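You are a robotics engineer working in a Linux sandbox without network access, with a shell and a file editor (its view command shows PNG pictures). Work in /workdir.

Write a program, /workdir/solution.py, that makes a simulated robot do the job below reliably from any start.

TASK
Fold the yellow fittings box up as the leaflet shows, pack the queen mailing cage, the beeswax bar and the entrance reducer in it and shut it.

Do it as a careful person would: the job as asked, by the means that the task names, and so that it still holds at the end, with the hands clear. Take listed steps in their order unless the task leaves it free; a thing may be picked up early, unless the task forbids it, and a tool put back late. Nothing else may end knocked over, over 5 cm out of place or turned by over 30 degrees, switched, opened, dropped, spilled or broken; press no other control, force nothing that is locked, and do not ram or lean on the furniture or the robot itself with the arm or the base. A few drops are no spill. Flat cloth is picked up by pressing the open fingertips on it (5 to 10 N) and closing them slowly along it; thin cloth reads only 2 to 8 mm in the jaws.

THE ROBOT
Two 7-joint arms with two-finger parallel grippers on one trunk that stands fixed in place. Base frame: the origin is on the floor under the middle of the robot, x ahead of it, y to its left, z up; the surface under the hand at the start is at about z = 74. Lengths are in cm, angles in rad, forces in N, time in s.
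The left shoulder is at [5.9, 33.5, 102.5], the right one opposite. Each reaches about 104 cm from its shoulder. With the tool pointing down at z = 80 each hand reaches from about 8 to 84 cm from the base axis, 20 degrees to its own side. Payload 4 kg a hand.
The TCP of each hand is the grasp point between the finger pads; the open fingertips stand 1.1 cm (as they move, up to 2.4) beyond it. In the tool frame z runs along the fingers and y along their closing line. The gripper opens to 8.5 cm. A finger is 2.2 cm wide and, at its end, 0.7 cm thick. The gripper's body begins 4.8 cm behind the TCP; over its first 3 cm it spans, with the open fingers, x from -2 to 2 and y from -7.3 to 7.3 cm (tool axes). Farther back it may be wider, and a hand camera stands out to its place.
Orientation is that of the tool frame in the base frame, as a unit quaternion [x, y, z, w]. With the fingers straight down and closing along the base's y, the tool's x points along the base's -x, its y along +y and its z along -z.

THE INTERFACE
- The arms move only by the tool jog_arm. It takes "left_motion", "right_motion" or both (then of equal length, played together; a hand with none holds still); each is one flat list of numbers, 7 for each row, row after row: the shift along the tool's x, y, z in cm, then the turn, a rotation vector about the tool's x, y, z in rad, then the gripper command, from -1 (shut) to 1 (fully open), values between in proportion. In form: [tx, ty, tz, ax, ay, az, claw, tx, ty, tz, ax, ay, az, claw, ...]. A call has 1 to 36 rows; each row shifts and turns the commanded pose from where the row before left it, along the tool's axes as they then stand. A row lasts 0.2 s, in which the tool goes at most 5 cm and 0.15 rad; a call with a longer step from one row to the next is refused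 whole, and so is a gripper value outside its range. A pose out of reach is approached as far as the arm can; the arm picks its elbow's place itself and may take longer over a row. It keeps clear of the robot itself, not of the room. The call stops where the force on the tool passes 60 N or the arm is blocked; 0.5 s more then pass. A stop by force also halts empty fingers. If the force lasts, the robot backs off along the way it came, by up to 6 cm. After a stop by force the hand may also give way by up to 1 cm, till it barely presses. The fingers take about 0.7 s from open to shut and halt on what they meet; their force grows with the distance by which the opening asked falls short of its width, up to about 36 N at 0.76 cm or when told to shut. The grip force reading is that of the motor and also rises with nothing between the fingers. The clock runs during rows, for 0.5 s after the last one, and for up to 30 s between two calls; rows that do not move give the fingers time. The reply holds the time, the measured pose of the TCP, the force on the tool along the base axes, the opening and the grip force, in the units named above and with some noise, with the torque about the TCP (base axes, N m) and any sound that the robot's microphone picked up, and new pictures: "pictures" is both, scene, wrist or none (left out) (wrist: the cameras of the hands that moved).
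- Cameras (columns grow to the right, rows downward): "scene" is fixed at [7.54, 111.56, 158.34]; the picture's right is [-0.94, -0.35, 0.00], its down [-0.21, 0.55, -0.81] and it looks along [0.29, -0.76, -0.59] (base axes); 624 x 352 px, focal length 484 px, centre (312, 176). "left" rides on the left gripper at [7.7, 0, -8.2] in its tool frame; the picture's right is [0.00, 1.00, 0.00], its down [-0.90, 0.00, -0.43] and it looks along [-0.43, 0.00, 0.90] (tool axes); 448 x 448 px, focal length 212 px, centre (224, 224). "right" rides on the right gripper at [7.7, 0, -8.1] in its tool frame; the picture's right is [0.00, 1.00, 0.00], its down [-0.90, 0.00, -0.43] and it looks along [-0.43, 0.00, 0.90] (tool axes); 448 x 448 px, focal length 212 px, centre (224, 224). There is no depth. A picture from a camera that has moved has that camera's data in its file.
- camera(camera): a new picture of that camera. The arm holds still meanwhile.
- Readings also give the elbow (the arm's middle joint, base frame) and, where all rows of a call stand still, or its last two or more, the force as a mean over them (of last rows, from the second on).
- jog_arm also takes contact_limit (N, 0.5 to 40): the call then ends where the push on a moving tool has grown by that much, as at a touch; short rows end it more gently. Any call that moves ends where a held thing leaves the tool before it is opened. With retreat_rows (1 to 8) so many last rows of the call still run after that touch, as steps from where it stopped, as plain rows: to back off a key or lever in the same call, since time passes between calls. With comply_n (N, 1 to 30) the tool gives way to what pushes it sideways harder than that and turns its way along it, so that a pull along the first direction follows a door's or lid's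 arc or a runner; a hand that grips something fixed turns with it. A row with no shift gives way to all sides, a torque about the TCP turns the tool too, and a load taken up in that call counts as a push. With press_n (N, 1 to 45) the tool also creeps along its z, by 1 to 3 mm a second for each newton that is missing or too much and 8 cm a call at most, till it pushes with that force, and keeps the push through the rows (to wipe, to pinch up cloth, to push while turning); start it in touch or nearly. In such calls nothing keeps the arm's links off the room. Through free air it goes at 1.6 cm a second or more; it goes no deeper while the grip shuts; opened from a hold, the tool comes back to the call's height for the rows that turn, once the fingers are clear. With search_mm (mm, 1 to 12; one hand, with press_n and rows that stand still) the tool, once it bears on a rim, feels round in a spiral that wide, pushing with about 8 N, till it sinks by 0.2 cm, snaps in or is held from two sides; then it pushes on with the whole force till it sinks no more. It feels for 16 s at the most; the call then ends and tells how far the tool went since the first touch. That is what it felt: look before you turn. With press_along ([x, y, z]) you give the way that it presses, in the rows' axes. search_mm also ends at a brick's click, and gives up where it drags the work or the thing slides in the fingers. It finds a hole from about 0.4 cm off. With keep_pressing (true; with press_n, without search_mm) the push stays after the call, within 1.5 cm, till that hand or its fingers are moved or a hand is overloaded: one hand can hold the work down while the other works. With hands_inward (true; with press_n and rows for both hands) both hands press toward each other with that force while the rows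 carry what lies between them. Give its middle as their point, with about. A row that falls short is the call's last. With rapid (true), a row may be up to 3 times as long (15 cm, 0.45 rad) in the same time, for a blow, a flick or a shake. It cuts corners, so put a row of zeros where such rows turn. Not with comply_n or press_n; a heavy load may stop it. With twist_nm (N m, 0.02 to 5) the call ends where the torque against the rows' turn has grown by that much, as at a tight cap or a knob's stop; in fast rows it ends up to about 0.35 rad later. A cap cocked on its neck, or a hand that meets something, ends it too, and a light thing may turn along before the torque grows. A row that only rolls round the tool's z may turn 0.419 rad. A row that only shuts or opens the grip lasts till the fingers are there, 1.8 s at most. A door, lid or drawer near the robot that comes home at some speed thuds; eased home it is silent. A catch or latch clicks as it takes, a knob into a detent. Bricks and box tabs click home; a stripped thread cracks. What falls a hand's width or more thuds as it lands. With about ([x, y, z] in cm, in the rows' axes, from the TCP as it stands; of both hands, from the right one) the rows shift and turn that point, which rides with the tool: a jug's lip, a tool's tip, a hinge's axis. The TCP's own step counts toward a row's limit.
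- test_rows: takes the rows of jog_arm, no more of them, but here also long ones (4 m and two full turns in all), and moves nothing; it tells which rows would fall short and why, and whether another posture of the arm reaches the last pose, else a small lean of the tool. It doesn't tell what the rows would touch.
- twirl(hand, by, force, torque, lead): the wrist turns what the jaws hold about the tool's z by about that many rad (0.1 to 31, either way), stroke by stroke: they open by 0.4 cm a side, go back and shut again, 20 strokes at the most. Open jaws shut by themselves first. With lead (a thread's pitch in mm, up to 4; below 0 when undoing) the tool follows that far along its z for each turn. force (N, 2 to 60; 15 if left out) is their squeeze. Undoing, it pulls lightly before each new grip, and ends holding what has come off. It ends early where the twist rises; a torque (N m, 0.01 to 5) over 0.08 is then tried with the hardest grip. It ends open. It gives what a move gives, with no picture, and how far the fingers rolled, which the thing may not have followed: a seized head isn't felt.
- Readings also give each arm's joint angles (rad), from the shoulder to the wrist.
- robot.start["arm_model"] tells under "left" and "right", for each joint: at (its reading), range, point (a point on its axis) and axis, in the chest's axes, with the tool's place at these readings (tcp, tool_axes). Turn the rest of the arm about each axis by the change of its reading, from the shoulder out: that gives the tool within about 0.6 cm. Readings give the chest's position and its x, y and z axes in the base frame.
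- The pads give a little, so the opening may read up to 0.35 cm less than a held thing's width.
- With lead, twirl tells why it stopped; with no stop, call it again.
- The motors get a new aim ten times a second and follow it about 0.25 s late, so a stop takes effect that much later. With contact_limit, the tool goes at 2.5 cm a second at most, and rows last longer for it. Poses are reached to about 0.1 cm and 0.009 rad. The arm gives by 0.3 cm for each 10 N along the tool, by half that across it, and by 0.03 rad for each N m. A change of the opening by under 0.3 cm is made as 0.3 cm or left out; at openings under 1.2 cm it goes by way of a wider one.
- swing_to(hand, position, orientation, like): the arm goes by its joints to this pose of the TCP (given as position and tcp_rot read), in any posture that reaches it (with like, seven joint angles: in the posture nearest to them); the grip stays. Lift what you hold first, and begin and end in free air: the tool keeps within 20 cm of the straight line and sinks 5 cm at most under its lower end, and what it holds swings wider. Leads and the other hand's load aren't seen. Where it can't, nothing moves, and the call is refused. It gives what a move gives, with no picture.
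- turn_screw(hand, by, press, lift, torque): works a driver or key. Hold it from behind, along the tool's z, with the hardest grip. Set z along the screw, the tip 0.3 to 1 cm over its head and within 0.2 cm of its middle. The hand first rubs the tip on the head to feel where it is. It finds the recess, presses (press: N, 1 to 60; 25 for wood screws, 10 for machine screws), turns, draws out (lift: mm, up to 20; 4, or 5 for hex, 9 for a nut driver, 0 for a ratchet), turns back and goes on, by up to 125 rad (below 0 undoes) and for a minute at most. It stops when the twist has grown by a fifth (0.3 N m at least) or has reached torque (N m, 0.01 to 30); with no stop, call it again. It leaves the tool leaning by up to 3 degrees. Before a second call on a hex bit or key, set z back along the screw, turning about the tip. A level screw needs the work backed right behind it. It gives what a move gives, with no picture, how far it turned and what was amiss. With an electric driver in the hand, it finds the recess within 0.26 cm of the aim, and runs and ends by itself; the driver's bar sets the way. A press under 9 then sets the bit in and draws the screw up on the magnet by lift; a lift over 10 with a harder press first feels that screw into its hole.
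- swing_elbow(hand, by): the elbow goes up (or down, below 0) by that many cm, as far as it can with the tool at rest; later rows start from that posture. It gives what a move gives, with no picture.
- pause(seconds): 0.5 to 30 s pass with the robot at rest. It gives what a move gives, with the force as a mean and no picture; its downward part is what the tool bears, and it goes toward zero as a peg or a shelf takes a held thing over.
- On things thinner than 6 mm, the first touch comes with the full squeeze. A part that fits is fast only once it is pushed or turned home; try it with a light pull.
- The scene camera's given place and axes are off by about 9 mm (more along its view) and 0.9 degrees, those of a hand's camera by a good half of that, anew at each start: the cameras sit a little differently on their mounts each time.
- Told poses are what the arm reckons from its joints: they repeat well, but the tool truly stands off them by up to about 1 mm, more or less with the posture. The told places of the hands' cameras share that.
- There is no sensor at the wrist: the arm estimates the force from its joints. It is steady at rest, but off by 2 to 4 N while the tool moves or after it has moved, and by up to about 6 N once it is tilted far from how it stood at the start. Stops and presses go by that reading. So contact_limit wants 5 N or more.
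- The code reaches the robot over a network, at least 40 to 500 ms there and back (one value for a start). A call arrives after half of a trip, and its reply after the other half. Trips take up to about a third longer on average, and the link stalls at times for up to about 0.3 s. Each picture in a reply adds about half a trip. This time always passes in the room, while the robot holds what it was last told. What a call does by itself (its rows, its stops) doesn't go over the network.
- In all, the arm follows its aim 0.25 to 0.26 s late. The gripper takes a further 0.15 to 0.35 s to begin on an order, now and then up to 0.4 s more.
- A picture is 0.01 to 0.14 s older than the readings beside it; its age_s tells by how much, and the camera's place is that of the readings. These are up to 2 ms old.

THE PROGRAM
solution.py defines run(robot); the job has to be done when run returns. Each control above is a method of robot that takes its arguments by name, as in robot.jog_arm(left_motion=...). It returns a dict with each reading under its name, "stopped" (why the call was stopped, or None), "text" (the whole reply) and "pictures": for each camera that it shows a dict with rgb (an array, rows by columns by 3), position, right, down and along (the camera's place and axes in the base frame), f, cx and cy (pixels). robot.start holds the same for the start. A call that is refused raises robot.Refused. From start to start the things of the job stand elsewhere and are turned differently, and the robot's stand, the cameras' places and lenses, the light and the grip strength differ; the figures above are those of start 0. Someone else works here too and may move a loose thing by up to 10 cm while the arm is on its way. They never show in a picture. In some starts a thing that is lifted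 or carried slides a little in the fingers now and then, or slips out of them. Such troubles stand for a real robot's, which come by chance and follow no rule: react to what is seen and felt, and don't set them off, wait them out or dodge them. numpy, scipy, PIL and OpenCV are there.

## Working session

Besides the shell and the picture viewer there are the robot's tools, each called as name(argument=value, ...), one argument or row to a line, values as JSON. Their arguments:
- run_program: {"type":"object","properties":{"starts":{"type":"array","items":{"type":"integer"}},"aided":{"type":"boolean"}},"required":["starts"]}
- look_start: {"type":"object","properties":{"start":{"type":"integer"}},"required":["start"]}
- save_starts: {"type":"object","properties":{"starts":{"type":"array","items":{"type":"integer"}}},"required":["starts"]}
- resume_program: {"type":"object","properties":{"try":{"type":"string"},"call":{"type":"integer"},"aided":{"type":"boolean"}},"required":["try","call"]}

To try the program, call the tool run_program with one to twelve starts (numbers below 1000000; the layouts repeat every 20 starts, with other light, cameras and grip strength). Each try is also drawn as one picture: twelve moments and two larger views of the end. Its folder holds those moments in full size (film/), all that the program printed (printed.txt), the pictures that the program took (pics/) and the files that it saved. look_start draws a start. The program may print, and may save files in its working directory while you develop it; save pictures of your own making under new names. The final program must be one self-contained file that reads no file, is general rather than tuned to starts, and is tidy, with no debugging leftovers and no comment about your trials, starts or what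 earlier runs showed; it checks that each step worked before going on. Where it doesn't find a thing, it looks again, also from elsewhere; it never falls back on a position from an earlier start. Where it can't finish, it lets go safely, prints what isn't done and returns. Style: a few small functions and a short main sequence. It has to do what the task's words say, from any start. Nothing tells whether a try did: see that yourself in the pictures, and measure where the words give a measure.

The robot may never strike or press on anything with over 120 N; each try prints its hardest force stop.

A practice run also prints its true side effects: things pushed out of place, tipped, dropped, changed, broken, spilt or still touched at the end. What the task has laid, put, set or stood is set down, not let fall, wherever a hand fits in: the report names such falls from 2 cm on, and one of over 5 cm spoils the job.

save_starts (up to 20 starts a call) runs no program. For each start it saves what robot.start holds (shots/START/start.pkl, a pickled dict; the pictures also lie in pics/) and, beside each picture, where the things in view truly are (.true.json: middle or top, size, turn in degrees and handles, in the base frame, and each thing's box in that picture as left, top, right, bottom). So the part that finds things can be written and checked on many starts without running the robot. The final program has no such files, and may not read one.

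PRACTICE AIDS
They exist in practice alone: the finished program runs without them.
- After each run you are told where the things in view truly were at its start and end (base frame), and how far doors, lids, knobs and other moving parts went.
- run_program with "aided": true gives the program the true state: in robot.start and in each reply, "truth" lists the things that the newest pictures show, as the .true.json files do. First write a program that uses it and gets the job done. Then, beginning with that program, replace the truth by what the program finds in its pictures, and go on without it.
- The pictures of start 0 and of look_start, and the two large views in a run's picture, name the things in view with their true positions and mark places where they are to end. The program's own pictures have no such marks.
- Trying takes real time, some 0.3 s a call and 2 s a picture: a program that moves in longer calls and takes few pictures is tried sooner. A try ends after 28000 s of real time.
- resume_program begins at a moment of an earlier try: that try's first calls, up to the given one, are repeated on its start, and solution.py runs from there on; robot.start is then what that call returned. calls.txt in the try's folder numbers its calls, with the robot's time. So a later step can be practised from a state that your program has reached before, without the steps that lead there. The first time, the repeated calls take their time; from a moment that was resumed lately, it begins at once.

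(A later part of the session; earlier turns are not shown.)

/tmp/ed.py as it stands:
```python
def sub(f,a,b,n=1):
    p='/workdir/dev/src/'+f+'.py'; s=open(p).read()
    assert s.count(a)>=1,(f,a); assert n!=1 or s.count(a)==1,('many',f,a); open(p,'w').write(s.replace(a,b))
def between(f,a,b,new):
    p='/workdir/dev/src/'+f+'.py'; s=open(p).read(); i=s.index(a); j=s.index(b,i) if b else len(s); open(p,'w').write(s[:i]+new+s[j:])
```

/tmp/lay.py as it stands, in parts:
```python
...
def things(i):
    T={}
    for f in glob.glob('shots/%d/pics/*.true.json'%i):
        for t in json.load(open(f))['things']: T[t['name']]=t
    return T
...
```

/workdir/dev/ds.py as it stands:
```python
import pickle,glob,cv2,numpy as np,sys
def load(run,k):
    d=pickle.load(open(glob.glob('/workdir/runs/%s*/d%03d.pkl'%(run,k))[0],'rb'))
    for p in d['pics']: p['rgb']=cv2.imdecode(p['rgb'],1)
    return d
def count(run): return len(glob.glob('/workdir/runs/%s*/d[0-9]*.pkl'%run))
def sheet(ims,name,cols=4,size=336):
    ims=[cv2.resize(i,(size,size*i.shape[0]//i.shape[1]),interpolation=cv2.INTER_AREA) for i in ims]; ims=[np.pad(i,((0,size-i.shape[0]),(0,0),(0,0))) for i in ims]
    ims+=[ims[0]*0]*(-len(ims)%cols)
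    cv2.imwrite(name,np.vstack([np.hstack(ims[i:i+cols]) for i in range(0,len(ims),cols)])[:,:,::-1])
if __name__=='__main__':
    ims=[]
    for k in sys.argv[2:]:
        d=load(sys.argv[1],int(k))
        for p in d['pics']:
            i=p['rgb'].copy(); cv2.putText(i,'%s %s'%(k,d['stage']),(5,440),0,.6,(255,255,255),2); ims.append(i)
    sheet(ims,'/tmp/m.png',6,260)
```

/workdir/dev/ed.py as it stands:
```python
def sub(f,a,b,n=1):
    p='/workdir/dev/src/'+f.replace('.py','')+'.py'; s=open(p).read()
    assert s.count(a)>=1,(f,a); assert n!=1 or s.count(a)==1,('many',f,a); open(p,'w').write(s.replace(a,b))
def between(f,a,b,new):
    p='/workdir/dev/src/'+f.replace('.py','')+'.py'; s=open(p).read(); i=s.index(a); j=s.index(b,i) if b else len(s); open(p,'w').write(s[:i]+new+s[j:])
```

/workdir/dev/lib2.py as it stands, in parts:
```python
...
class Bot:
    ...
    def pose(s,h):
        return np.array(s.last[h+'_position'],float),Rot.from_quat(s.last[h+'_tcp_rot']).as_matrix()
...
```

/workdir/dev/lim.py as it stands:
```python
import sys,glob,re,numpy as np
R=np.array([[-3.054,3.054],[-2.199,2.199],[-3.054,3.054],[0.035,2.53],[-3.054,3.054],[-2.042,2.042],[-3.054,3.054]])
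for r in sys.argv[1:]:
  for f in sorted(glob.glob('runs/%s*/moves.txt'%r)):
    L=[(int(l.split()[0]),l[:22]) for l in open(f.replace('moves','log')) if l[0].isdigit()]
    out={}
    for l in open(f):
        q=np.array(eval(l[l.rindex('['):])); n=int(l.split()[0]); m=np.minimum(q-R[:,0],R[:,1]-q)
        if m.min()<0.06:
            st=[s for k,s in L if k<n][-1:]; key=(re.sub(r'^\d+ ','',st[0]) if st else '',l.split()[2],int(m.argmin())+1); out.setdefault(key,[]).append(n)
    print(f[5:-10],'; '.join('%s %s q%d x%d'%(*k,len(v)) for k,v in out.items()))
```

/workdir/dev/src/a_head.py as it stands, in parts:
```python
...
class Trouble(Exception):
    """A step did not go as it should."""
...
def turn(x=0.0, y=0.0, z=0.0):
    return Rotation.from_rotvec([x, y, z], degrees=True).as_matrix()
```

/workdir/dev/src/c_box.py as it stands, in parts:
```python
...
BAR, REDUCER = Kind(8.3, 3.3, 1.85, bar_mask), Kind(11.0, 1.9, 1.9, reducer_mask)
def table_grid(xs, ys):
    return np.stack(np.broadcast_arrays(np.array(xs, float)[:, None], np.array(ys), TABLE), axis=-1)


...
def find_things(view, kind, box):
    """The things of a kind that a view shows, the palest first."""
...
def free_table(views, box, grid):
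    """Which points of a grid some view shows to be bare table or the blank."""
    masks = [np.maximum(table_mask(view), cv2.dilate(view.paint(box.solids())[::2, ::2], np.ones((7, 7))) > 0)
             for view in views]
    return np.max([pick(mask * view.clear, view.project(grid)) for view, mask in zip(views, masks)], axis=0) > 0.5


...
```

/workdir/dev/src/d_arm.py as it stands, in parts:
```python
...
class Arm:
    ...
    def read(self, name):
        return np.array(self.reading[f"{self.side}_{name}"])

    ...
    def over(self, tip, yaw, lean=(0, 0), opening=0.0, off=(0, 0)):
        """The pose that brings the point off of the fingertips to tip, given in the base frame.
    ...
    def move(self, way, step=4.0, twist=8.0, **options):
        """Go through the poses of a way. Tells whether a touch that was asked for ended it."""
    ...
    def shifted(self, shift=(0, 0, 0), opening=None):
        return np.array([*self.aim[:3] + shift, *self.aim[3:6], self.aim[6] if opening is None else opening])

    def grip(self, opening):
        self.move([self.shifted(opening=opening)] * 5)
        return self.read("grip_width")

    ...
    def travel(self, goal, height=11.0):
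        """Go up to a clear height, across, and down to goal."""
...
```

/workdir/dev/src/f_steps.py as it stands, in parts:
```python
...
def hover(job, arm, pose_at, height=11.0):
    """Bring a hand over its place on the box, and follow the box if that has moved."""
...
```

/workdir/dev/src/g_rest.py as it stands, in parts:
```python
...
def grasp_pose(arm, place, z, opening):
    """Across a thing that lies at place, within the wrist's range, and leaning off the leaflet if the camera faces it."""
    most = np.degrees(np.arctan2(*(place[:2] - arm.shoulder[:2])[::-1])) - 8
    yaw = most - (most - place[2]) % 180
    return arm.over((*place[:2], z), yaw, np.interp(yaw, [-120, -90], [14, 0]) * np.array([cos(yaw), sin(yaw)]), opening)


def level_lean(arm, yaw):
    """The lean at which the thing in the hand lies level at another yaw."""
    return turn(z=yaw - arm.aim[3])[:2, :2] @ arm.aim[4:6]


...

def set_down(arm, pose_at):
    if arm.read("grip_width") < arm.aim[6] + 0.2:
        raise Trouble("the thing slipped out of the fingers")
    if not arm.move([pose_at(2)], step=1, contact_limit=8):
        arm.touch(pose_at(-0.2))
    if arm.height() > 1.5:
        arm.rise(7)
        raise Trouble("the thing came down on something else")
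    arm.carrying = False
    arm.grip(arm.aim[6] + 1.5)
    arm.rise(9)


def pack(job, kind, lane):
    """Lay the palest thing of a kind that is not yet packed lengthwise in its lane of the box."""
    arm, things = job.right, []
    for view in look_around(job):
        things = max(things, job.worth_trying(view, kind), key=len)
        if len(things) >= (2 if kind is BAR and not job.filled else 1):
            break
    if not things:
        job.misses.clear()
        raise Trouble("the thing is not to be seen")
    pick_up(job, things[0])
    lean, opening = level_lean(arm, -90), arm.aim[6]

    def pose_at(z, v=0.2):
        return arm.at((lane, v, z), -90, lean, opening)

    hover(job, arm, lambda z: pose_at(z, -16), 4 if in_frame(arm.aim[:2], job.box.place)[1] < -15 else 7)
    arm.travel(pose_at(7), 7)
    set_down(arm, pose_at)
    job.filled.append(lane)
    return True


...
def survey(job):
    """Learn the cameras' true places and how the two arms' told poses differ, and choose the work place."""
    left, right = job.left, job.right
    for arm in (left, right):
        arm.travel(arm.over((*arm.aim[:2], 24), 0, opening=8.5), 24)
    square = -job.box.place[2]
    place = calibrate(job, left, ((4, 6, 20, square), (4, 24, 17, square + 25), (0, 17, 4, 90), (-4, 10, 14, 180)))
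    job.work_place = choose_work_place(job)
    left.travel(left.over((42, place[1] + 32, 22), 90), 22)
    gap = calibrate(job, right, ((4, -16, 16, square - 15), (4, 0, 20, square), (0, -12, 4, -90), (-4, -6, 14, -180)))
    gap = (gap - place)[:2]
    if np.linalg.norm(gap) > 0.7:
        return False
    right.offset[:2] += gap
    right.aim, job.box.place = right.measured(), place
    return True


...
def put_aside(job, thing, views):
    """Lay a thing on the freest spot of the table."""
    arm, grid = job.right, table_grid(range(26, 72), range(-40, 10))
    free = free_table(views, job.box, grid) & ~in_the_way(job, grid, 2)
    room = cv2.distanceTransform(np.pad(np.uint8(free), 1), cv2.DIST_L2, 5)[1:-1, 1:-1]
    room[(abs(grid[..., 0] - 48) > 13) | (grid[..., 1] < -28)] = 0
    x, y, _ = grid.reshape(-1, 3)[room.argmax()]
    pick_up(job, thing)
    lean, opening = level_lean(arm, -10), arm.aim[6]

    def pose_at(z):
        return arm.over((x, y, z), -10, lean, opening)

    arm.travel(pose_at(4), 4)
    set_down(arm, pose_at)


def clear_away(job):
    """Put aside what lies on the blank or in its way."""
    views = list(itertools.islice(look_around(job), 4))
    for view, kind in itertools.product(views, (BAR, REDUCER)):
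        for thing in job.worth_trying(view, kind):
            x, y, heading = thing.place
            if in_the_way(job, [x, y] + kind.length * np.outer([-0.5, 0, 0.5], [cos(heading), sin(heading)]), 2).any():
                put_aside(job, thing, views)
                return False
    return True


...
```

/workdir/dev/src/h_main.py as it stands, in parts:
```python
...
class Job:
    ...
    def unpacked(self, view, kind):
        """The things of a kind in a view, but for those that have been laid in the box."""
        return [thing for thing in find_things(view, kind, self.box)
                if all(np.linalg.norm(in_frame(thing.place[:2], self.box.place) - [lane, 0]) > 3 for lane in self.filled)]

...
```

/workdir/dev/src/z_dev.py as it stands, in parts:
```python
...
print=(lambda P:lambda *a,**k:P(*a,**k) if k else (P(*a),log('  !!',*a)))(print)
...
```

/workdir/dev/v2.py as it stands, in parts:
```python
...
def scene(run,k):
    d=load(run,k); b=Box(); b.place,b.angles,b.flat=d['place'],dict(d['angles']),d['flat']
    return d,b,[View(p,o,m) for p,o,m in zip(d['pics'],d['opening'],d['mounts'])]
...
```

```bash
cd /workdir; for k in 3 10; do echo "## $k"; cut -c1-200 runs/053_start$k/log.txt; done; for k in 0 1; do echo "## $k"; grep -E "=>|!!|look|ELBOW|pack|shut|work" runs/053_start$k/log.txt | cut -c1-200; done; python3 dev/lim.py 053
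```

```text
## 3
   wide search [58.81  3.08  1.32] q 0.93
0 find the blank:
   calib [58.8   3.29  1.2 ] err [0.04 0.05 0.15] [ 0.02 -0.22  0.3  -0.24  0.26  0.07] [0.96, 0.99, 0.98, 1.0]
   calib [58.78  3.22  1.08] err [ 0.02 -0.02  0.03] [ 0.26  0.41 -0.15  0.95 -0.16 -0.02] [0.85, 0.95, 0.92, 0.93]
2 survey the table: ELBOW -15
   work [44. 15.  0.] [-0.02 -0.07  0.  ]
40 clear the blank's way: 3:q0.2b0.2 3: 4:b0.2 4:e0.3 5:e0.2 => False
63 clear the blank's way: 6:q0.2b0.2 6: 7:b0.2 7:e0.5 8: 8: 9:q0.3b0.4 9:
73 slide the blank to the: => False
   wide search [48.5  14.69  3.06] q 0.94
90 slide the blank to the: => False
108 slide the blank to the: => False
126 slide the blank to the:
138 fold up the near side: NS=26/25(19 q0.88) NS=86(21 q0.95)
   192 STOP stopped in row 7 (right hand): the force on the tool passed its limit at 60 N (the readings are from after the stop); the commanded pose is now the measured one
177 fold up the far side: => TROUBLE
  !! fold_side: stopped in row 7 (right hand): the force on the tool passed its limit at 60 N (the readings are from after the stop); the commanded pose is now the measured one
205 fold up the far side: FS=32/32(27 q0.70) FS=86/87(29 q0.92)
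245 fold in the front ears: NFE=83/83(33 q0.92) FFE=80/81(33 q0.92)
   306 heard: click, click
268 roll the front wall ov: FW=3/9,WT=26/14(36 q0.64)
318 fold in the back ears: NBE=85(41 q0.71) FBE=87/85(41 q0.71)
349 raise the back wall: BW=28,LID=7/8(43 q0.67)
377 lay the lid back: BW=6/6,LID=3/4(45 q0.66)
400 crease the flap: FLA=35/33(48 q0.81) FLA=49/51(50 q0.65)
440 crease the far wing: FW=32/32(53 q0.74) FW=89/90(55 q0.62)
477 crease the near wing: NW=19/22(58 q0.75) NW=89/90(60 q0.62)
514 stand the lid up: BW=29,LID=8/8(62 q0.62)
541 pack the queen mailing: 63:q0.3b0.3 64:q0.1b0.3
559 pack the beeswax bar: 66:b0.3 67:b0.3 => TROUBLE
  !! pack: a finger came down on something beside the thing
576 pack the beeswax bar: 69:b0.3 70:b0.4
594 pack the entrance redu: 72: 73:e0.5 74:e0.2
617 shut the lid: BW=27,LID=9/8(77 q0.63) BW=86/88,LID=93/94(78 q0.80) NW=74(78 q0.80) FW=69/88(78 q0.80) ELBOW -4
DONE
t 1469 rms [0.05 0.08 0.21]
## 10
   wide search [53.07  3.06 -2.37] q 0.82
0 find the blank:
   calib [53.21  2.5  -1.96] err [-0.01  0.02  0.14] [-0.72 -0.4   0.8  -0.18  0.46 -0.2 ] [0.98, 0.99, 0.97, 0.97]
   calib [53.23  2.42 -2.21] err [ 0.01 -0.06 -0.11] [ 0.19  0.32  1.34 -0.07 -0.4   0.17] [0.94, 0.92, 0.87, 0.97]
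2 survey the table:
   work [44. 15.  0.] [ 0.02 -0.08  0.  ]
38 clear the blank's way: 3:q0.4b0.2 4:q0.1b0.0 => False
61 clear the blank's way: 5:q0.4b0.0 5: 6: 6: 7: 7: 8:q0.2b0.1 8:
70 slide the blank to the: => False
87 slide the blank to the: => False
104 slide the blank to the: => False
121 slide the blank to the:
133 fold up the near side: NS=27/28(18 q0.92) NS=89(20 q0.89)
175 fold up the far side: FS=28/28(23 q0.78) FS=83/84(25 q0.87)
215 fold in the front ears: NFE=82/82(29 q0.92) FFE=81/81(29 q0.92)
   288 heard: click, click
240 roll the front wall ov: FW=3/-0,WT=3/9(32 q0.68) FW=2/15,WT=33/11(34 q0.61) ELBOW -4
297 fold in the back ears: NBE=87(39 q0.72) FBE=87/85(39 q0.72)
328 raise the back wall: BW=31,LID=-0/1(41 q0.70)
356 lay the lid back: BW=7/7,LID=-1/-2(43 q0.67)
379 crease the flap: FLA=33/34(46 q0.90) FLA=50/50(48 q0.67)
419 crease the far wing: FW=31/33(51 q0.73) FW=89/90(53 q0.67)
456 crease the near wing: NW=5/8(56 q0.78) NW=31/33(58 q0.81) NW=89/90(60 q0.64)
508 stand the lid up: BW=30,LID=3/1(62 q0.65)
536 pack the queen mailing: 63:q0.4b0.1 64:q0.4b0.0
554 pack the beeswax bar: 66:b0.1 67:b0.1
573 pack the entrance redu: 69: 70:e0.1 71:e0.1
596 shut the lid: BW=29,LID=3/1(74 q0.54) BW=87/88,LID=94/95(75 q0.92) NW=75(75 q0.91) FW=68/88(75 q0.92)
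DONE
t 1268 rms [0.04 0.06 0.16]
## 0
   work [44. 20.  0.] [ 0. -0.  0.]
49 slide the blank to the: => False
472 pack the queen mailing: 56:q0.1b0.2 57:q0.2b0.1
490 pack the beeswax bar: 59:b0.5 60:b0.0
509 pack the entrance redu: 62: 63:e0.1 64:e0.0
532 shut the lid: BW=25,LID=11/9(67 q0.67) BW=86/88,LID=93/94(68 q0.86) NW=80(68 q0.87) FW=66/89(68 q0.87)
## 1
2 survey the table: ELBOW -5
   work [44. 20.  0.] [ 0.05 -0.18  0.  ]
46 slide the blank to the: => False
63 slide the blank to the: => False
  494 look58 [43.96 19.99 -0.22] moved [-0.01  0.07 -0.06] err [-0.11  0.22  0.14] q 0.43
482 pack the queen mailing: 56:q0.2b0.0 57:q0.2
  513 look61 [43.64 19.87 -0.72] moved [-0.31 -0.12 -0.49] err [-0.09  0.21  0.28] q 0.45
500 pack the beeswax bar: 59:b0.0 60:b0.3
  532 look64 [43.91 19.73 -0.24] moved [ 0.27 -0.14  0.48] err [-0.06  0.14  0.38] q 0.50
519 pack the entrance redu: 62:e0.2 63:e0.0
539 shut the lid: BW=26,LID=9/8(66 q0.59) BW=89/87,LID=91/94(67 q0.94) NW=72(67 q0.93) FW=68/88(67 q0.94)
053_start0 crease the near wi l q7 x2
053_start1 crease the near wi l q7 x3; crease the near wi l q4 x2
053_start10 survey the table:
 r q7 x1; crease the near wi l q4 x7
053_start3 survey the table: EL r q7 x1; crease the near wi l q4 x4
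```

```bash
cd /workdir && awk '$1>177 && $1<222' runs/053_start3/moves.txt | cut -c1-170; echo; awk '$1>559 && $1<586' runs/053_start3/moves.txt | cut -c1-170;  sed -n '190,193p' runs/053_start3/calls.txt | cut -c1-300; echo;  awk '$1>2 && $1<42 && $3=="r"' runs/053_start3/moves.txt | cut -c1-170
```

```text
178 travel l tip [18.77  0.01 14.07] F [-0. -0.  2.] w 2.97  [34.89, 23.51, 131.6] [0.333, 0.806, 0.073, 1.096, -0.056, 1.243, -0.276]
180 travel l tip [18.78  0.02 14.05] F [-0. -1.  1.] w 2.97  [40.39, 35.92, 126.51] [-0.063, 0.976, -0.916, 1.077, 0.735, 1.393, -0.733]
181 travel r tip [-5.55 -0.01 10.97] F [-0.  0.  1.] w 2.97  [25.68, -10.2, 131.81] [0.874, 0.801, -0.18, 1.23, 0.147, 1.122, 2.08]
184 pin r tip [-5.53 -0.07  1.51] F [-1.  1.  1.] w 2.97  [27.61, -7.42, 127.99] [0.885, 0.923, -0.152, 1.318, 0.155, 0.911, 2.073]
185 touch r tip [-5.55 -0.12  0.33] F [-0.  1.  3.] w 2.97 touch [27.9, -7.11, 127.31] [0.885, 0.941, -0.154, 1.325, 0.161, 0.888, 2.068]
186 press r tip [-5.53 -0.03  0.27] F [-7. -7. 30.] w 3.13  [27.89, -6.9, 127.22] [0.887, 0.946, -0.154, 1.316, 0.168, 0.894, 2.066]
187 travel l tip [15.57  0.05 11.09] F [0. 1. 2.] w 2.97  [39.6, 37.11, 127.5] [-0.098, 0.946, -0.904, 1.267, 0.738, 1.262, -0.817]
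190 pry_up l tip [15.54  0.03  0.76] F [-1. -1.  2.] w 2.97  [42.79, 36.69, 122.61] [-0.08, 1.082, -0.831, 1.351, 0.841, 1.073, -0.89]
191 touch l tip [15.57  0.02  0.01] F [-1.  1.  6.] w 2.97  [42.9, 36.61, 122.31] [-0.079, 1.091, -0.822, 1.356, 0.845, 1.058, -0.894]
192 pry_up l tip [14.36  0.22  0.41] F [0. 0. 2.] w 2.97 touch [42.0, 36.8, 124.01] [-0.084, 1.045, -0.805, 1.443, 0.859, 0.995, -0.949]
193 grip l tip [14.3   0.32  0.54] F [-0. -1.  1.] w 4.48  [42.0, 36.8, 124.01] [-0.086, 1.045, -0.805, 1.445, 0.857, 0.995, -0.948]
194 let_go l tip [14.1   0.24  8.6 ] F [1. 0. 1.] w 4.48  [39.19, 37.5, 127.89] [-0.112, 0.934, -0.88, 1.396, 0.77, 1.141, -0.888]
195 grip r tip [-5.61  0.23  0.52] F [-0.  1.  0.] w 4.59  [27.9, -6.99, 127.31] [0.888, 0.942, -0.157, 1.321, 0.171, 0.888, 2.063]
196 let_go r tip [-5.6   0.21  8.6 ] F [-2.  1. -0.] w 4.59  [26.31, -9.6, 130.88] [0.873, 0.831, -0.188, 1.264, 0.164, 1.058, 2.07]
197 rise l tip [14.16  0.23 21.87] F [ 0. -1.  2.] w 4.48  [35.4, 37.0, 132.4] [-0.106, 0.794, -0.951, 1.185, 0.648, 1.433, -0.771]
198 rise r tip [-5.6   0.19 10.91] F [-2.  0.  0.] w 4.59  [25.9, -10.31, 131.8] [0.869, 0.805, -0.197, 1.236, 0.162, 1.112, 2.072]
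199 travel l tip [ 5.92 21.07 21.97] F [1. 0. 1.] w 8.48  [30.18, 60.0, 123.8] [-0.805, 1.056, -1.724, 1.602, 1.051, 1.684, 1.958]
201 travel l tip [ 6.03 20.96 22.02] F [-1. -0.  2.] w 8.48  [21.91, 42.61, 140.2] [-0.504, 0.466, -0.649, 1.611, 0.304, 1.159, 2.608]
202 rise r tip [-5.61  0.15 22.06] F [-0.  2.  0.] w 4.59  [23.9, -12.31, 134.5] [0.88, 0.71, -0.194, 1.042, 0.133, 1.395, 2.101]
203 travel r tip [  5.99 -14.05  21.88] F [-2.  0.  1.] w 8.48  [28.69, -20.18, 135.5] [0.536, 0.67, -0.213, 1.162, 0.131, 1.325, 2.409]
206 travel l tip [18.89  0.11 14.17] F [ 2. -0.  1.] w 2.97  [34.5, 23.69, 132.0] [0.335, 0.792, 0.082, 1.122, -0.059, 1.227, -0.274]
208 travel l tip [18.75  0.08 13.95] F [-0.  0.  1.] w 2.97  [40.5, 36.8, 126.39] [-0.087, 0.979, -0.951, 1.1, 0.759, 1.396, -0.759]
209 travel r tip [-5.54  0.01 10.88] F [-1. -1.  1.] w 3.05  [25.8, -10.09, 131.7] [0.876, 0.808, -0.194, 1.223, 0.154, 1.126, 2.073]
212 pin r tip [-5.55 -0.08  1.49] F [-0.  0.  2.] w 3.05  [27.72, -7.3, 127.77] [0.887, 0.927, -0.164, 1.311, 0.161, 0.918, 2.066]
213 touch r tip [-5.53 -0.05  0.32] F [-1. -0.  4.] w 3.05 touch [28.02, -7.0, 127.19] [0.887, 0.946, -0.164, 1.316, 0.168, 0.895, 2.063]
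214 press r tip [-5.4   0.18  0.25] F [-6. -5. 27.] w 2.19  [28.01, -6.9, 127.09] [0.888, 0.949, -0.166, 1.309, 0.173, 0.895, 2.059]
215 travel l tip [15.54 -0.06 10.98] F [ 1. -1.  1.] w 2.97  [39.71, 37.8, 127.21] [-0.119, 0.956, -0.939, 1.285, 0.764, 1.269, -0.845]
218 pry_up l tip [15.53  0.05  0.75] F [ 0. -0.  2.] w 2.97  [42.8, 37.5, 122.39] [-0.103, 1.089, -0.86, 1.37, 0.867, 1.082, -0.916]
219 touch l tip [15.56 -0.05  0.01] F [-1. -0.  1.] w 2.97 touch [43.01, 37.4, 122.09] [-0.098, 1.098, -0.85, 1.372, 0.871, 1.066, -0.92]
220 pry_up l tip [14.39  0.25  0.43] F [19.  0.  0.] w 2.97  [42.02, 37.79, 123.68] [-0.11, 1.052, -0.838, 1.461, 0.888, 1.004, -0.972]
221 pry_up l tip [11.55  0.14  4.17] F [6. 0. 3.] w 3.00  [39.89, 38.09, 126.78] [-0.126, 0.965, -0.871, 1.525, 0.829, 1.038, -0.983]

560 rise r tip [-4.62  0.14 16.92] F [-0. -1. -0.] w 4.21  [20.08, -7.9, 133.19] [1.077, 0.749, 0.236, 1.131, -0.166, 1.283, 0.719]
561 travel r tip [ -0.05 -23.07  17.03] F [ 0. -1.  1.] w 8.48  [23.4, -24.78, 139.91] [0.469, 0.476, -0.157, 1.669, 0.082, 1.002, 2.489]
563 travel r tip [  7.66 -40.11   9.01] F [-0.  2.  1.] w 5.81  [28.01, -28.18, 137.99] [0.239, 0.56, 0.26, 1.836, -0.443, 0.744, 1.496]
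564 travel r tip [  7.62 -40.12   7.97] F [-0.  1.  2.] w 5.81  [28.7, -28.21, 137.62] [0.232, 0.579, 0.248, 1.847, -0.452, 0.714, 1.51]
566 pick_up r tip [  7.74 -40.     5.99] F [-1.  1.  1.] w 5.81  [30.08, -28.08, 136.6] [0.222, 0.62, 0.23, 1.852, -0.473, 0.677, 1.517]
567 pick_up r tip [  7.73 -40.04   1.27] F [-1.  2.  1.] w 5.81 touch [33.19, -28.5, 134.28] [0.183, 0.712, 0.178, 1.881, -0.536, 0.552, 1.587]
568 let_go l tip [ 6.14 21.02 22.02] F [-0.  0.  1.] w 8.53  [22.1, 45.01, 139.5] [-0.604, 0.506, -0.805, 1.613, 0.384, 1.189, 2.538]
569 grip r tip [  7.72 -40.09   1.67] F [-1.  2.  1.] w 7.29  [33.19, -28.5, 134.28] [0.182, 0.712, 0.178, 1.881, -0.536, 0.553, 1.587]
570 let_go r tip [  7.19 -41.45   9.59] F [-1.  2.  1.] w 7.29  [27.79, -29.09, 138.3] [0.202, 0.55, 0.244, 1.848, -0.429, 0.745, 1.501]
571 rise r tip [  7.26 -41.35  10.95] F [-1.  1. -0.] w 7.29  [26.91, -29.1, 138.79] [0.211, 0.527, 0.255, 1.829, -0.412, 0.784, 1.478]
572 travel l tip [ 5.96 21.06 22.01] F [ 0. -0.  1.] w 8.53  [21.9, 45.01, 139.59] [-0.607, 0.503, -0.806, 1.616, 0.384, 1.187, 2.539]
573 rise r tip [  7.16 -41.42  21.95] F [-1.  1. -1.] w 7.29  [21.12, -29.49, 141.63] [0.264, 0.372, 0.321, 1.667, -0.312, 1.087, 1.356]
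574 travel r tip [  6.   -14.04  21.99] F [-0. -1.  1.] w 8.48  [27.4, -19.29, 136.0] [0.592, 0.649, -0.126, 1.185, 0.082, 1.312, 2.428]
577 travel r tip [  0.49 -23.08  16.99] F [0. 1. 1.] w 8.48  [23.3, -24.81, 140.0] [0.473, 0.473, -0.154, 1.674, 0.086, 0.997, 2.484]
579 travel r tip [  8.45 -39.98   9.04] F [-1.  1.  1.] w 5.81  [28.09, -27.98, 138.02] [0.246, 0.564, 0.274, 1.833, -0.466, 0.747, 1.515]
580 travel r tip [  8.38 -39.88   8.  ] F [-0.  0.  2.] w 5.81  [28.7, -28.1, 137.5] [0.237, 0.581, 0.262, 1.843, -0.476, 0.721, 1.529]
582 pick_up r tip [  8.23 -39.49   5.94] F [-1. -0.  1.] w 5.81  [30.0, -28.0, 136.69] [0.227, 0.618, 0.232, 1.864, -0.497, 0.661, 1.555]
583 pick_up r tip [  8.27 -39.56   0.53] F [-1.  1.  2.] w 5.81  [33.69, -28.8, 133.9] [0.171, 0.726, 0.154, 1.892, -0.553, 0.522, 1.623]
584 grip r tip [  8.29 -39.49   0.23] F [-1.  1.  4.] w 3.35  [33.59, -28.79, 133.99] [0.171, 0.723, 0.154, 1.894, -0.553, 0.518, 1.625]
585 rise r tip [  8.24 -39.47   3.99] F [-1.  1. -1.] w 3.35  [30.99, -27.99, 136.0] [0.218, 0.646, 0.222, 1.88, -0.527, 0.62, 1.588]
190 363.8 s jog_arm
191 365.6 s jog_arm
192 368.5 s jog_arm
193 370.7 s jog_arm

4 travel r tip [-14.05 -32.39  24.01] F [-1. -0.  2.] w 8.53  [24.69, -52.68, 134.6] [-0.771, 0.717, -1.48, 1.705, 0.724, 1.41, 2.32]
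6 travel r tip [-14.08 -32.51  24.07] F [-0.  0. -1.] w 8.53  [16.89, -33.29, 143.09] [0.021, 0.264, -0.077, 1.737, 0.024, 1.136, 3.03]
27 travel r tip [  4.23 -16.13  16.16] F [-1. -0. -1.] w 8.53  [35.19, -23.72, 131.29] [0.325, 0.815, -0.031, 1.051, 0.026, 1.271, 2.524]
29 travel r tip [  4.   -15.97  15.95] F [ 0. -1.  1.] w 8.53  [37.1, -28.41, 130.5] [0.168, 0.85, -0.391, 1.052, 0.297, 1.286, 2.36]
31 travel r tip [ 3.97 -0.02 20.03] F [-0. -0. -0.] w 8.53  [38.1, -17.6, 124.89] [0.464, 1.014, -0.419, 0.567, 0.353, 1.571, 2.449]
33 travel r tip [ -0.05 -11.98  12.04] F [ 0. -1. -0.] w 8.53  [34.39, -22.9, 131.9] [0.361, 0.799, -0.129, 1.234, 0.103, 1.108, 1.093]
34 travel r tip [ -0.03 -11.93   3.88] F [1. 0. 1.] w 8.53  [37.12, -21.7, 128.52] [0.365, 0.906, -0.124, 1.306, 0.12, 0.932, 1.079]
36 rise r tip [ -0.02 -11.98  12.15] F [ 0.  2. -1.] w 8.53  [34.3, -22.7, 131.91] [0.367, 0.798, -0.122, 1.232, 0.096, 1.11, 1.098]
37 travel r tip [-3.97 -5.96 14.07] F [-0. -2.  1.] w 8.53  [29.13, -15.1, 132.68] [0.679, 0.764, 0.25, 1.237, -0.19, 1.166, -0.398]
39 travel r tip [-3.95 -6.   14.07] F [-1. -0. -1.] w 8.53  [34.71, -23.79, 131.78] [0.328, 0.805, -0.449, 1.229, 0.347, 1.178, -0.77]
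41 rise r tip [-3.99 -5.98 17.01] F [-1.  0. -2.] w 8.53  [33.8, -24.1, 132.79] [0.33, 0.775, -0.454, 1.189, 0.332, 1.246, -0.754]
```

```bash
cd /workdir && python3 - <<'E'
exec(open('/workdir/dev/v2.py').read())
ims=[]
for k in (63,64,66,67,69,70):
    d,b,V=scene('053_start3',k); t=d['known']['beeswax bar']; print(k,t['centre'],t['yaw'],t['tilt'],b.place,[np.round(x.place,2) for x in find_things(V[0],BAR,b)])
    ims.append(V[0].picture['rgb'])
sheet(ims[1::2],'/tmp/m.png',3,448)
E
```

```text
63 [51.6, -24.8, 74.9] 68.0 0 [43.96 15.04  0.31] [array([ 43.95, -24.84,  89.63]), array([ 51.88, -24.88,  68.68])]
64 [51.6, -24.8, 74.9] 68.0 0 [43.96 15.04  0.31] [array([ 43.77, -24.87,  88.61]), array([ 51.78, -24.55,  69.  ])]
66 [51.6, -24.8, 74.9] 68.0 0 [43.93 15.05  0.22] [array([ 51.85, -24.88,  68.66])]
67 [51.6, -24.8, 74.9] 68.0 0 [43.93 15.05  0.22] [array([ 51.91, -24.85,  67.73])]
69 [51.6, -24.8, 74.9] 68.0 0 [43.57 15.   -0.11] [array([ 51.86, -24.88,  68.4 ])]
70 [51.6, -24.8, 74.9] 68.0 0 [43.57 15.   -0.11] [array([ 51.74, -24.46,  68.87])]
```

View /tmp/m.png

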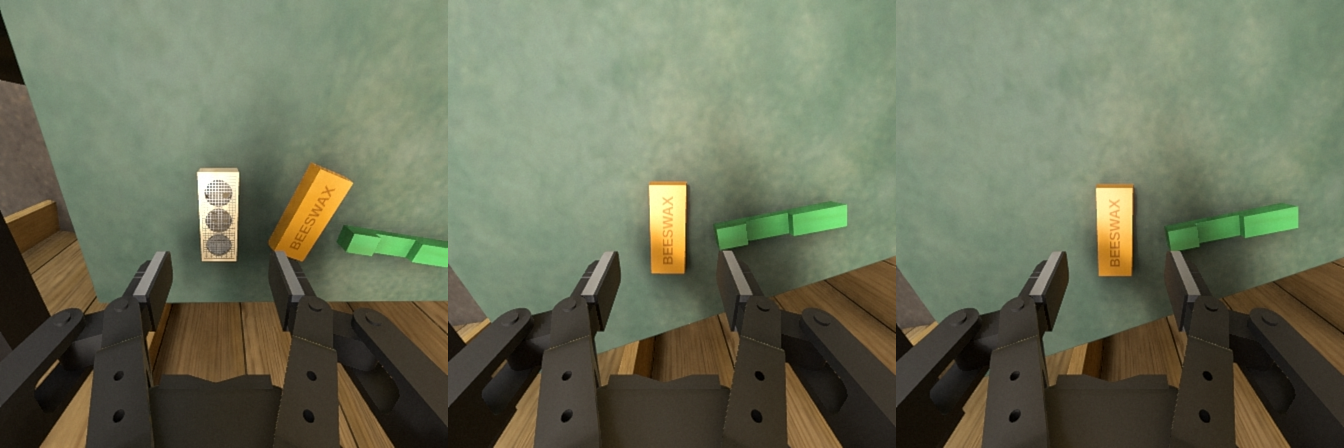

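```bash
cd /workdir && cat > /tmp/e2.py <<'E'
exec(open('/workdir/dev/ed.py').read())
between('g_rest','def level_lean','def set_down','''def close_in(job, thing):
    """Bring the open hand over a thing, following it if it has moved. Gives its place and the last view."""
    arm, place = job.right, thing.place
    for _ in range(4):
        aimed = place
        arm.travel(grasp_pose(arm, aimed, 8, thing.kind.width + 2.5), 9)
        view = arm.view()
        places = [seen.place for seen in job.unpacked(view, thing.kind)]
        if not places:
            raise Trouble("the thing is no longer where it was")
        place = min(places, key=lambda seen: np.linalg.norm((seen - aimed)[:2]))
        if np.linalg.norm((place - aimed)[:2]) < 1.5:
            return place, view
    raise Trouble("the thing keeps moving")


def pick_up(job, thing):
    """Grip a thing where both fingers have room. Gives the poses that bring its middle to a place."""
    arm, kind = job.right, thing.kind
    job.misses.append(thing.place[:2])
    place, view = close_in(job, thing)
    middle, lean = np.array([*place[:2], 0]), arm.aim[4:6].copy()
    yaw = arm.aim[3] + (place[2] - arm.aim[3] + 90) % 180 - 90
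    fingers = table_grid((-1.3, 0, 1.3), np.outer([-1, 1], [1.3, 2.2] + np.array(kind.width / 2)).ravel())
    along = max(np.outer([0, 1.2, -1.2, 2.4, -2.4], turn(z=yaw)[:, 0]),
                key=lambda shift: free_table([view], job.box, fingers @ turn(z=yaw).T + middle + shift).sum())
    arm.move([arm.over(middle + along + [0, 0, 6], yaw, lean, kind.width + 2.5)])
    if arm.move([arm.shifted((0, 0, -5.42))], step=0.5, contact_limit=8):
        raise Trouble("a finger came down on something beside the thing")
    if not any(arm.grip(size - 0.6) > size - 0.4 for size in (kind.width, kind.height, 1.0)):
        raise Trouble("the thing is not between the fingers")
    arm.carrying, opening = True, arm.aim[6]
    job.misses.pop()

    def holding(pose, goal, heading):
        axes = turn(z=heading - yaw)
        return pose(goal + axes @ along, heading, axes[:2, :2] @ lean, opening)

    return holding


''')
between('g_rest','''    pick_up(job, things[0])''','''    hover(job, arm, lambda z: pose_at(z, -16)''','''    holding = pick_up(job, things[0])

    def pose_at(z, v=0.2):
        return holding(arm.at, (lane, v, z), -90)

''')
between('g_rest','''    room = cv2.distanceTransform''','def clear_away','''    room = cv2.distanceTransform(np.pad(np.uint8(free), 1), cv2.DIST_L2, 5)
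    room = cv2.erode(room, np.ones((int(thing.kind.length) - 1, 1)))[1:-1, 1:-1]
    x, y, _ = grid.reshape(-1, 3)[np.argmax(room * (abs(grid[..., 0] - 49) < 17) * (grid[..., 1] > -29))]
    holding = pick_up(job, thing)
    arm.travel(holding(arm.over, (x, y, 4), -10), 4)
    set_down(arm, lambda z: holding(arm.over, (x, y, z), -10))


''')
sub('g_rest',"table_grid(range(26, 72), range(-40, 10))","table_grid(range(24, 76), range(-40, 10))")
sub('g_rest',"arm.travel(arm.over((*arm.aim[:2], 24), 0, opening=8.5), 24)","arm.travel(arm.over((*arm.aim[:2], 24), 20 * arm.sign, opening=8.5), 24)")
E
python3 /tmp/e2.py && dev/mk3; python3 - <<'E'
exec(open('/workdir/dev/v2.py').read())
for k in (64,67,70):
    d,b,V=scene('053_start3',k); view=V[0]; kind=BAR
    place=min([t.place for t in find_things(view,BAR,b)],key=lambda p:np.linalg.norm(p[:2]-view.picture['position'][:2])); yaw=place[2]; middle=np.array([*place[:2],0])
    fingers = table_grid((-1.3, 0, 1.3), np.outer([-1, 1], [1.3, 2.2] + np.array(kind.width / 2)).ravel())
    print([free_table([view], b, fingers @ turn(z=yaw).T + middle + shift).sum() for shift in np.outer([0, 1.2, -1.2, 2.4, -2.4], turn(z=yaw)[:, 0])])
E
```

```text
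[np.int64(12), np.int64(12), np.int64(12), np.int64(12), np.int64(12)]
[np.int64(12), np.int64(12), np.int64(12), np.int64(12), np.int64(12)]
[np.int64(12), np.int64(12), np.int64(12), np.int64(12), np.int64(12)]
```

```bash
cd /workdir && python3 - <<'E'
exec(open('/workdir/dev/ed.py').read())
sub('g_rest',"np.outer([-1, 1], [1.3, 2.2] + np.array(kind.width / 2)).ravel()","np.outer([-1, 1], np.add([1.3, 2.2, 3.1], kind.width / 2)).ravel()")
sub('g_rest',"kind.width + 2.5","kind.width + 2.2",2)
E
dev/mk3; python3 - <<'E'
exec(open('/workdir/dev/v2.py').read())
for k in (64,67,70):
    d,b,V=scene('053_start3',k); view=V[0]; kind=BAR
    place=min([t.place for t in find_things(view,BAR,b)],key=lambda p:np.linalg.norm(p[:2]-view.picture['position'][:2])); yaw=place[2]; middle=np.array([*place[:2],0])
    fingers = table_grid((-1.3, 0, 1.3), np.outer([-1, 1], np.add([1.3, 2.2, 3.1], kind.width / 2)).ravel())
    print([int(free_table([view], b, fingers @ turn(z=yaw).T + middle + shift).sum()) for shift in np.outer([0, 1.2, -1.2, 2.4, -2.4], turn(z=yaw)[:, 0])])
E
```

```text
[18, 18, 18, 18, 18]
[16, 17, 16, 18, 16]
[18, 18, 18, 18, 17]
```

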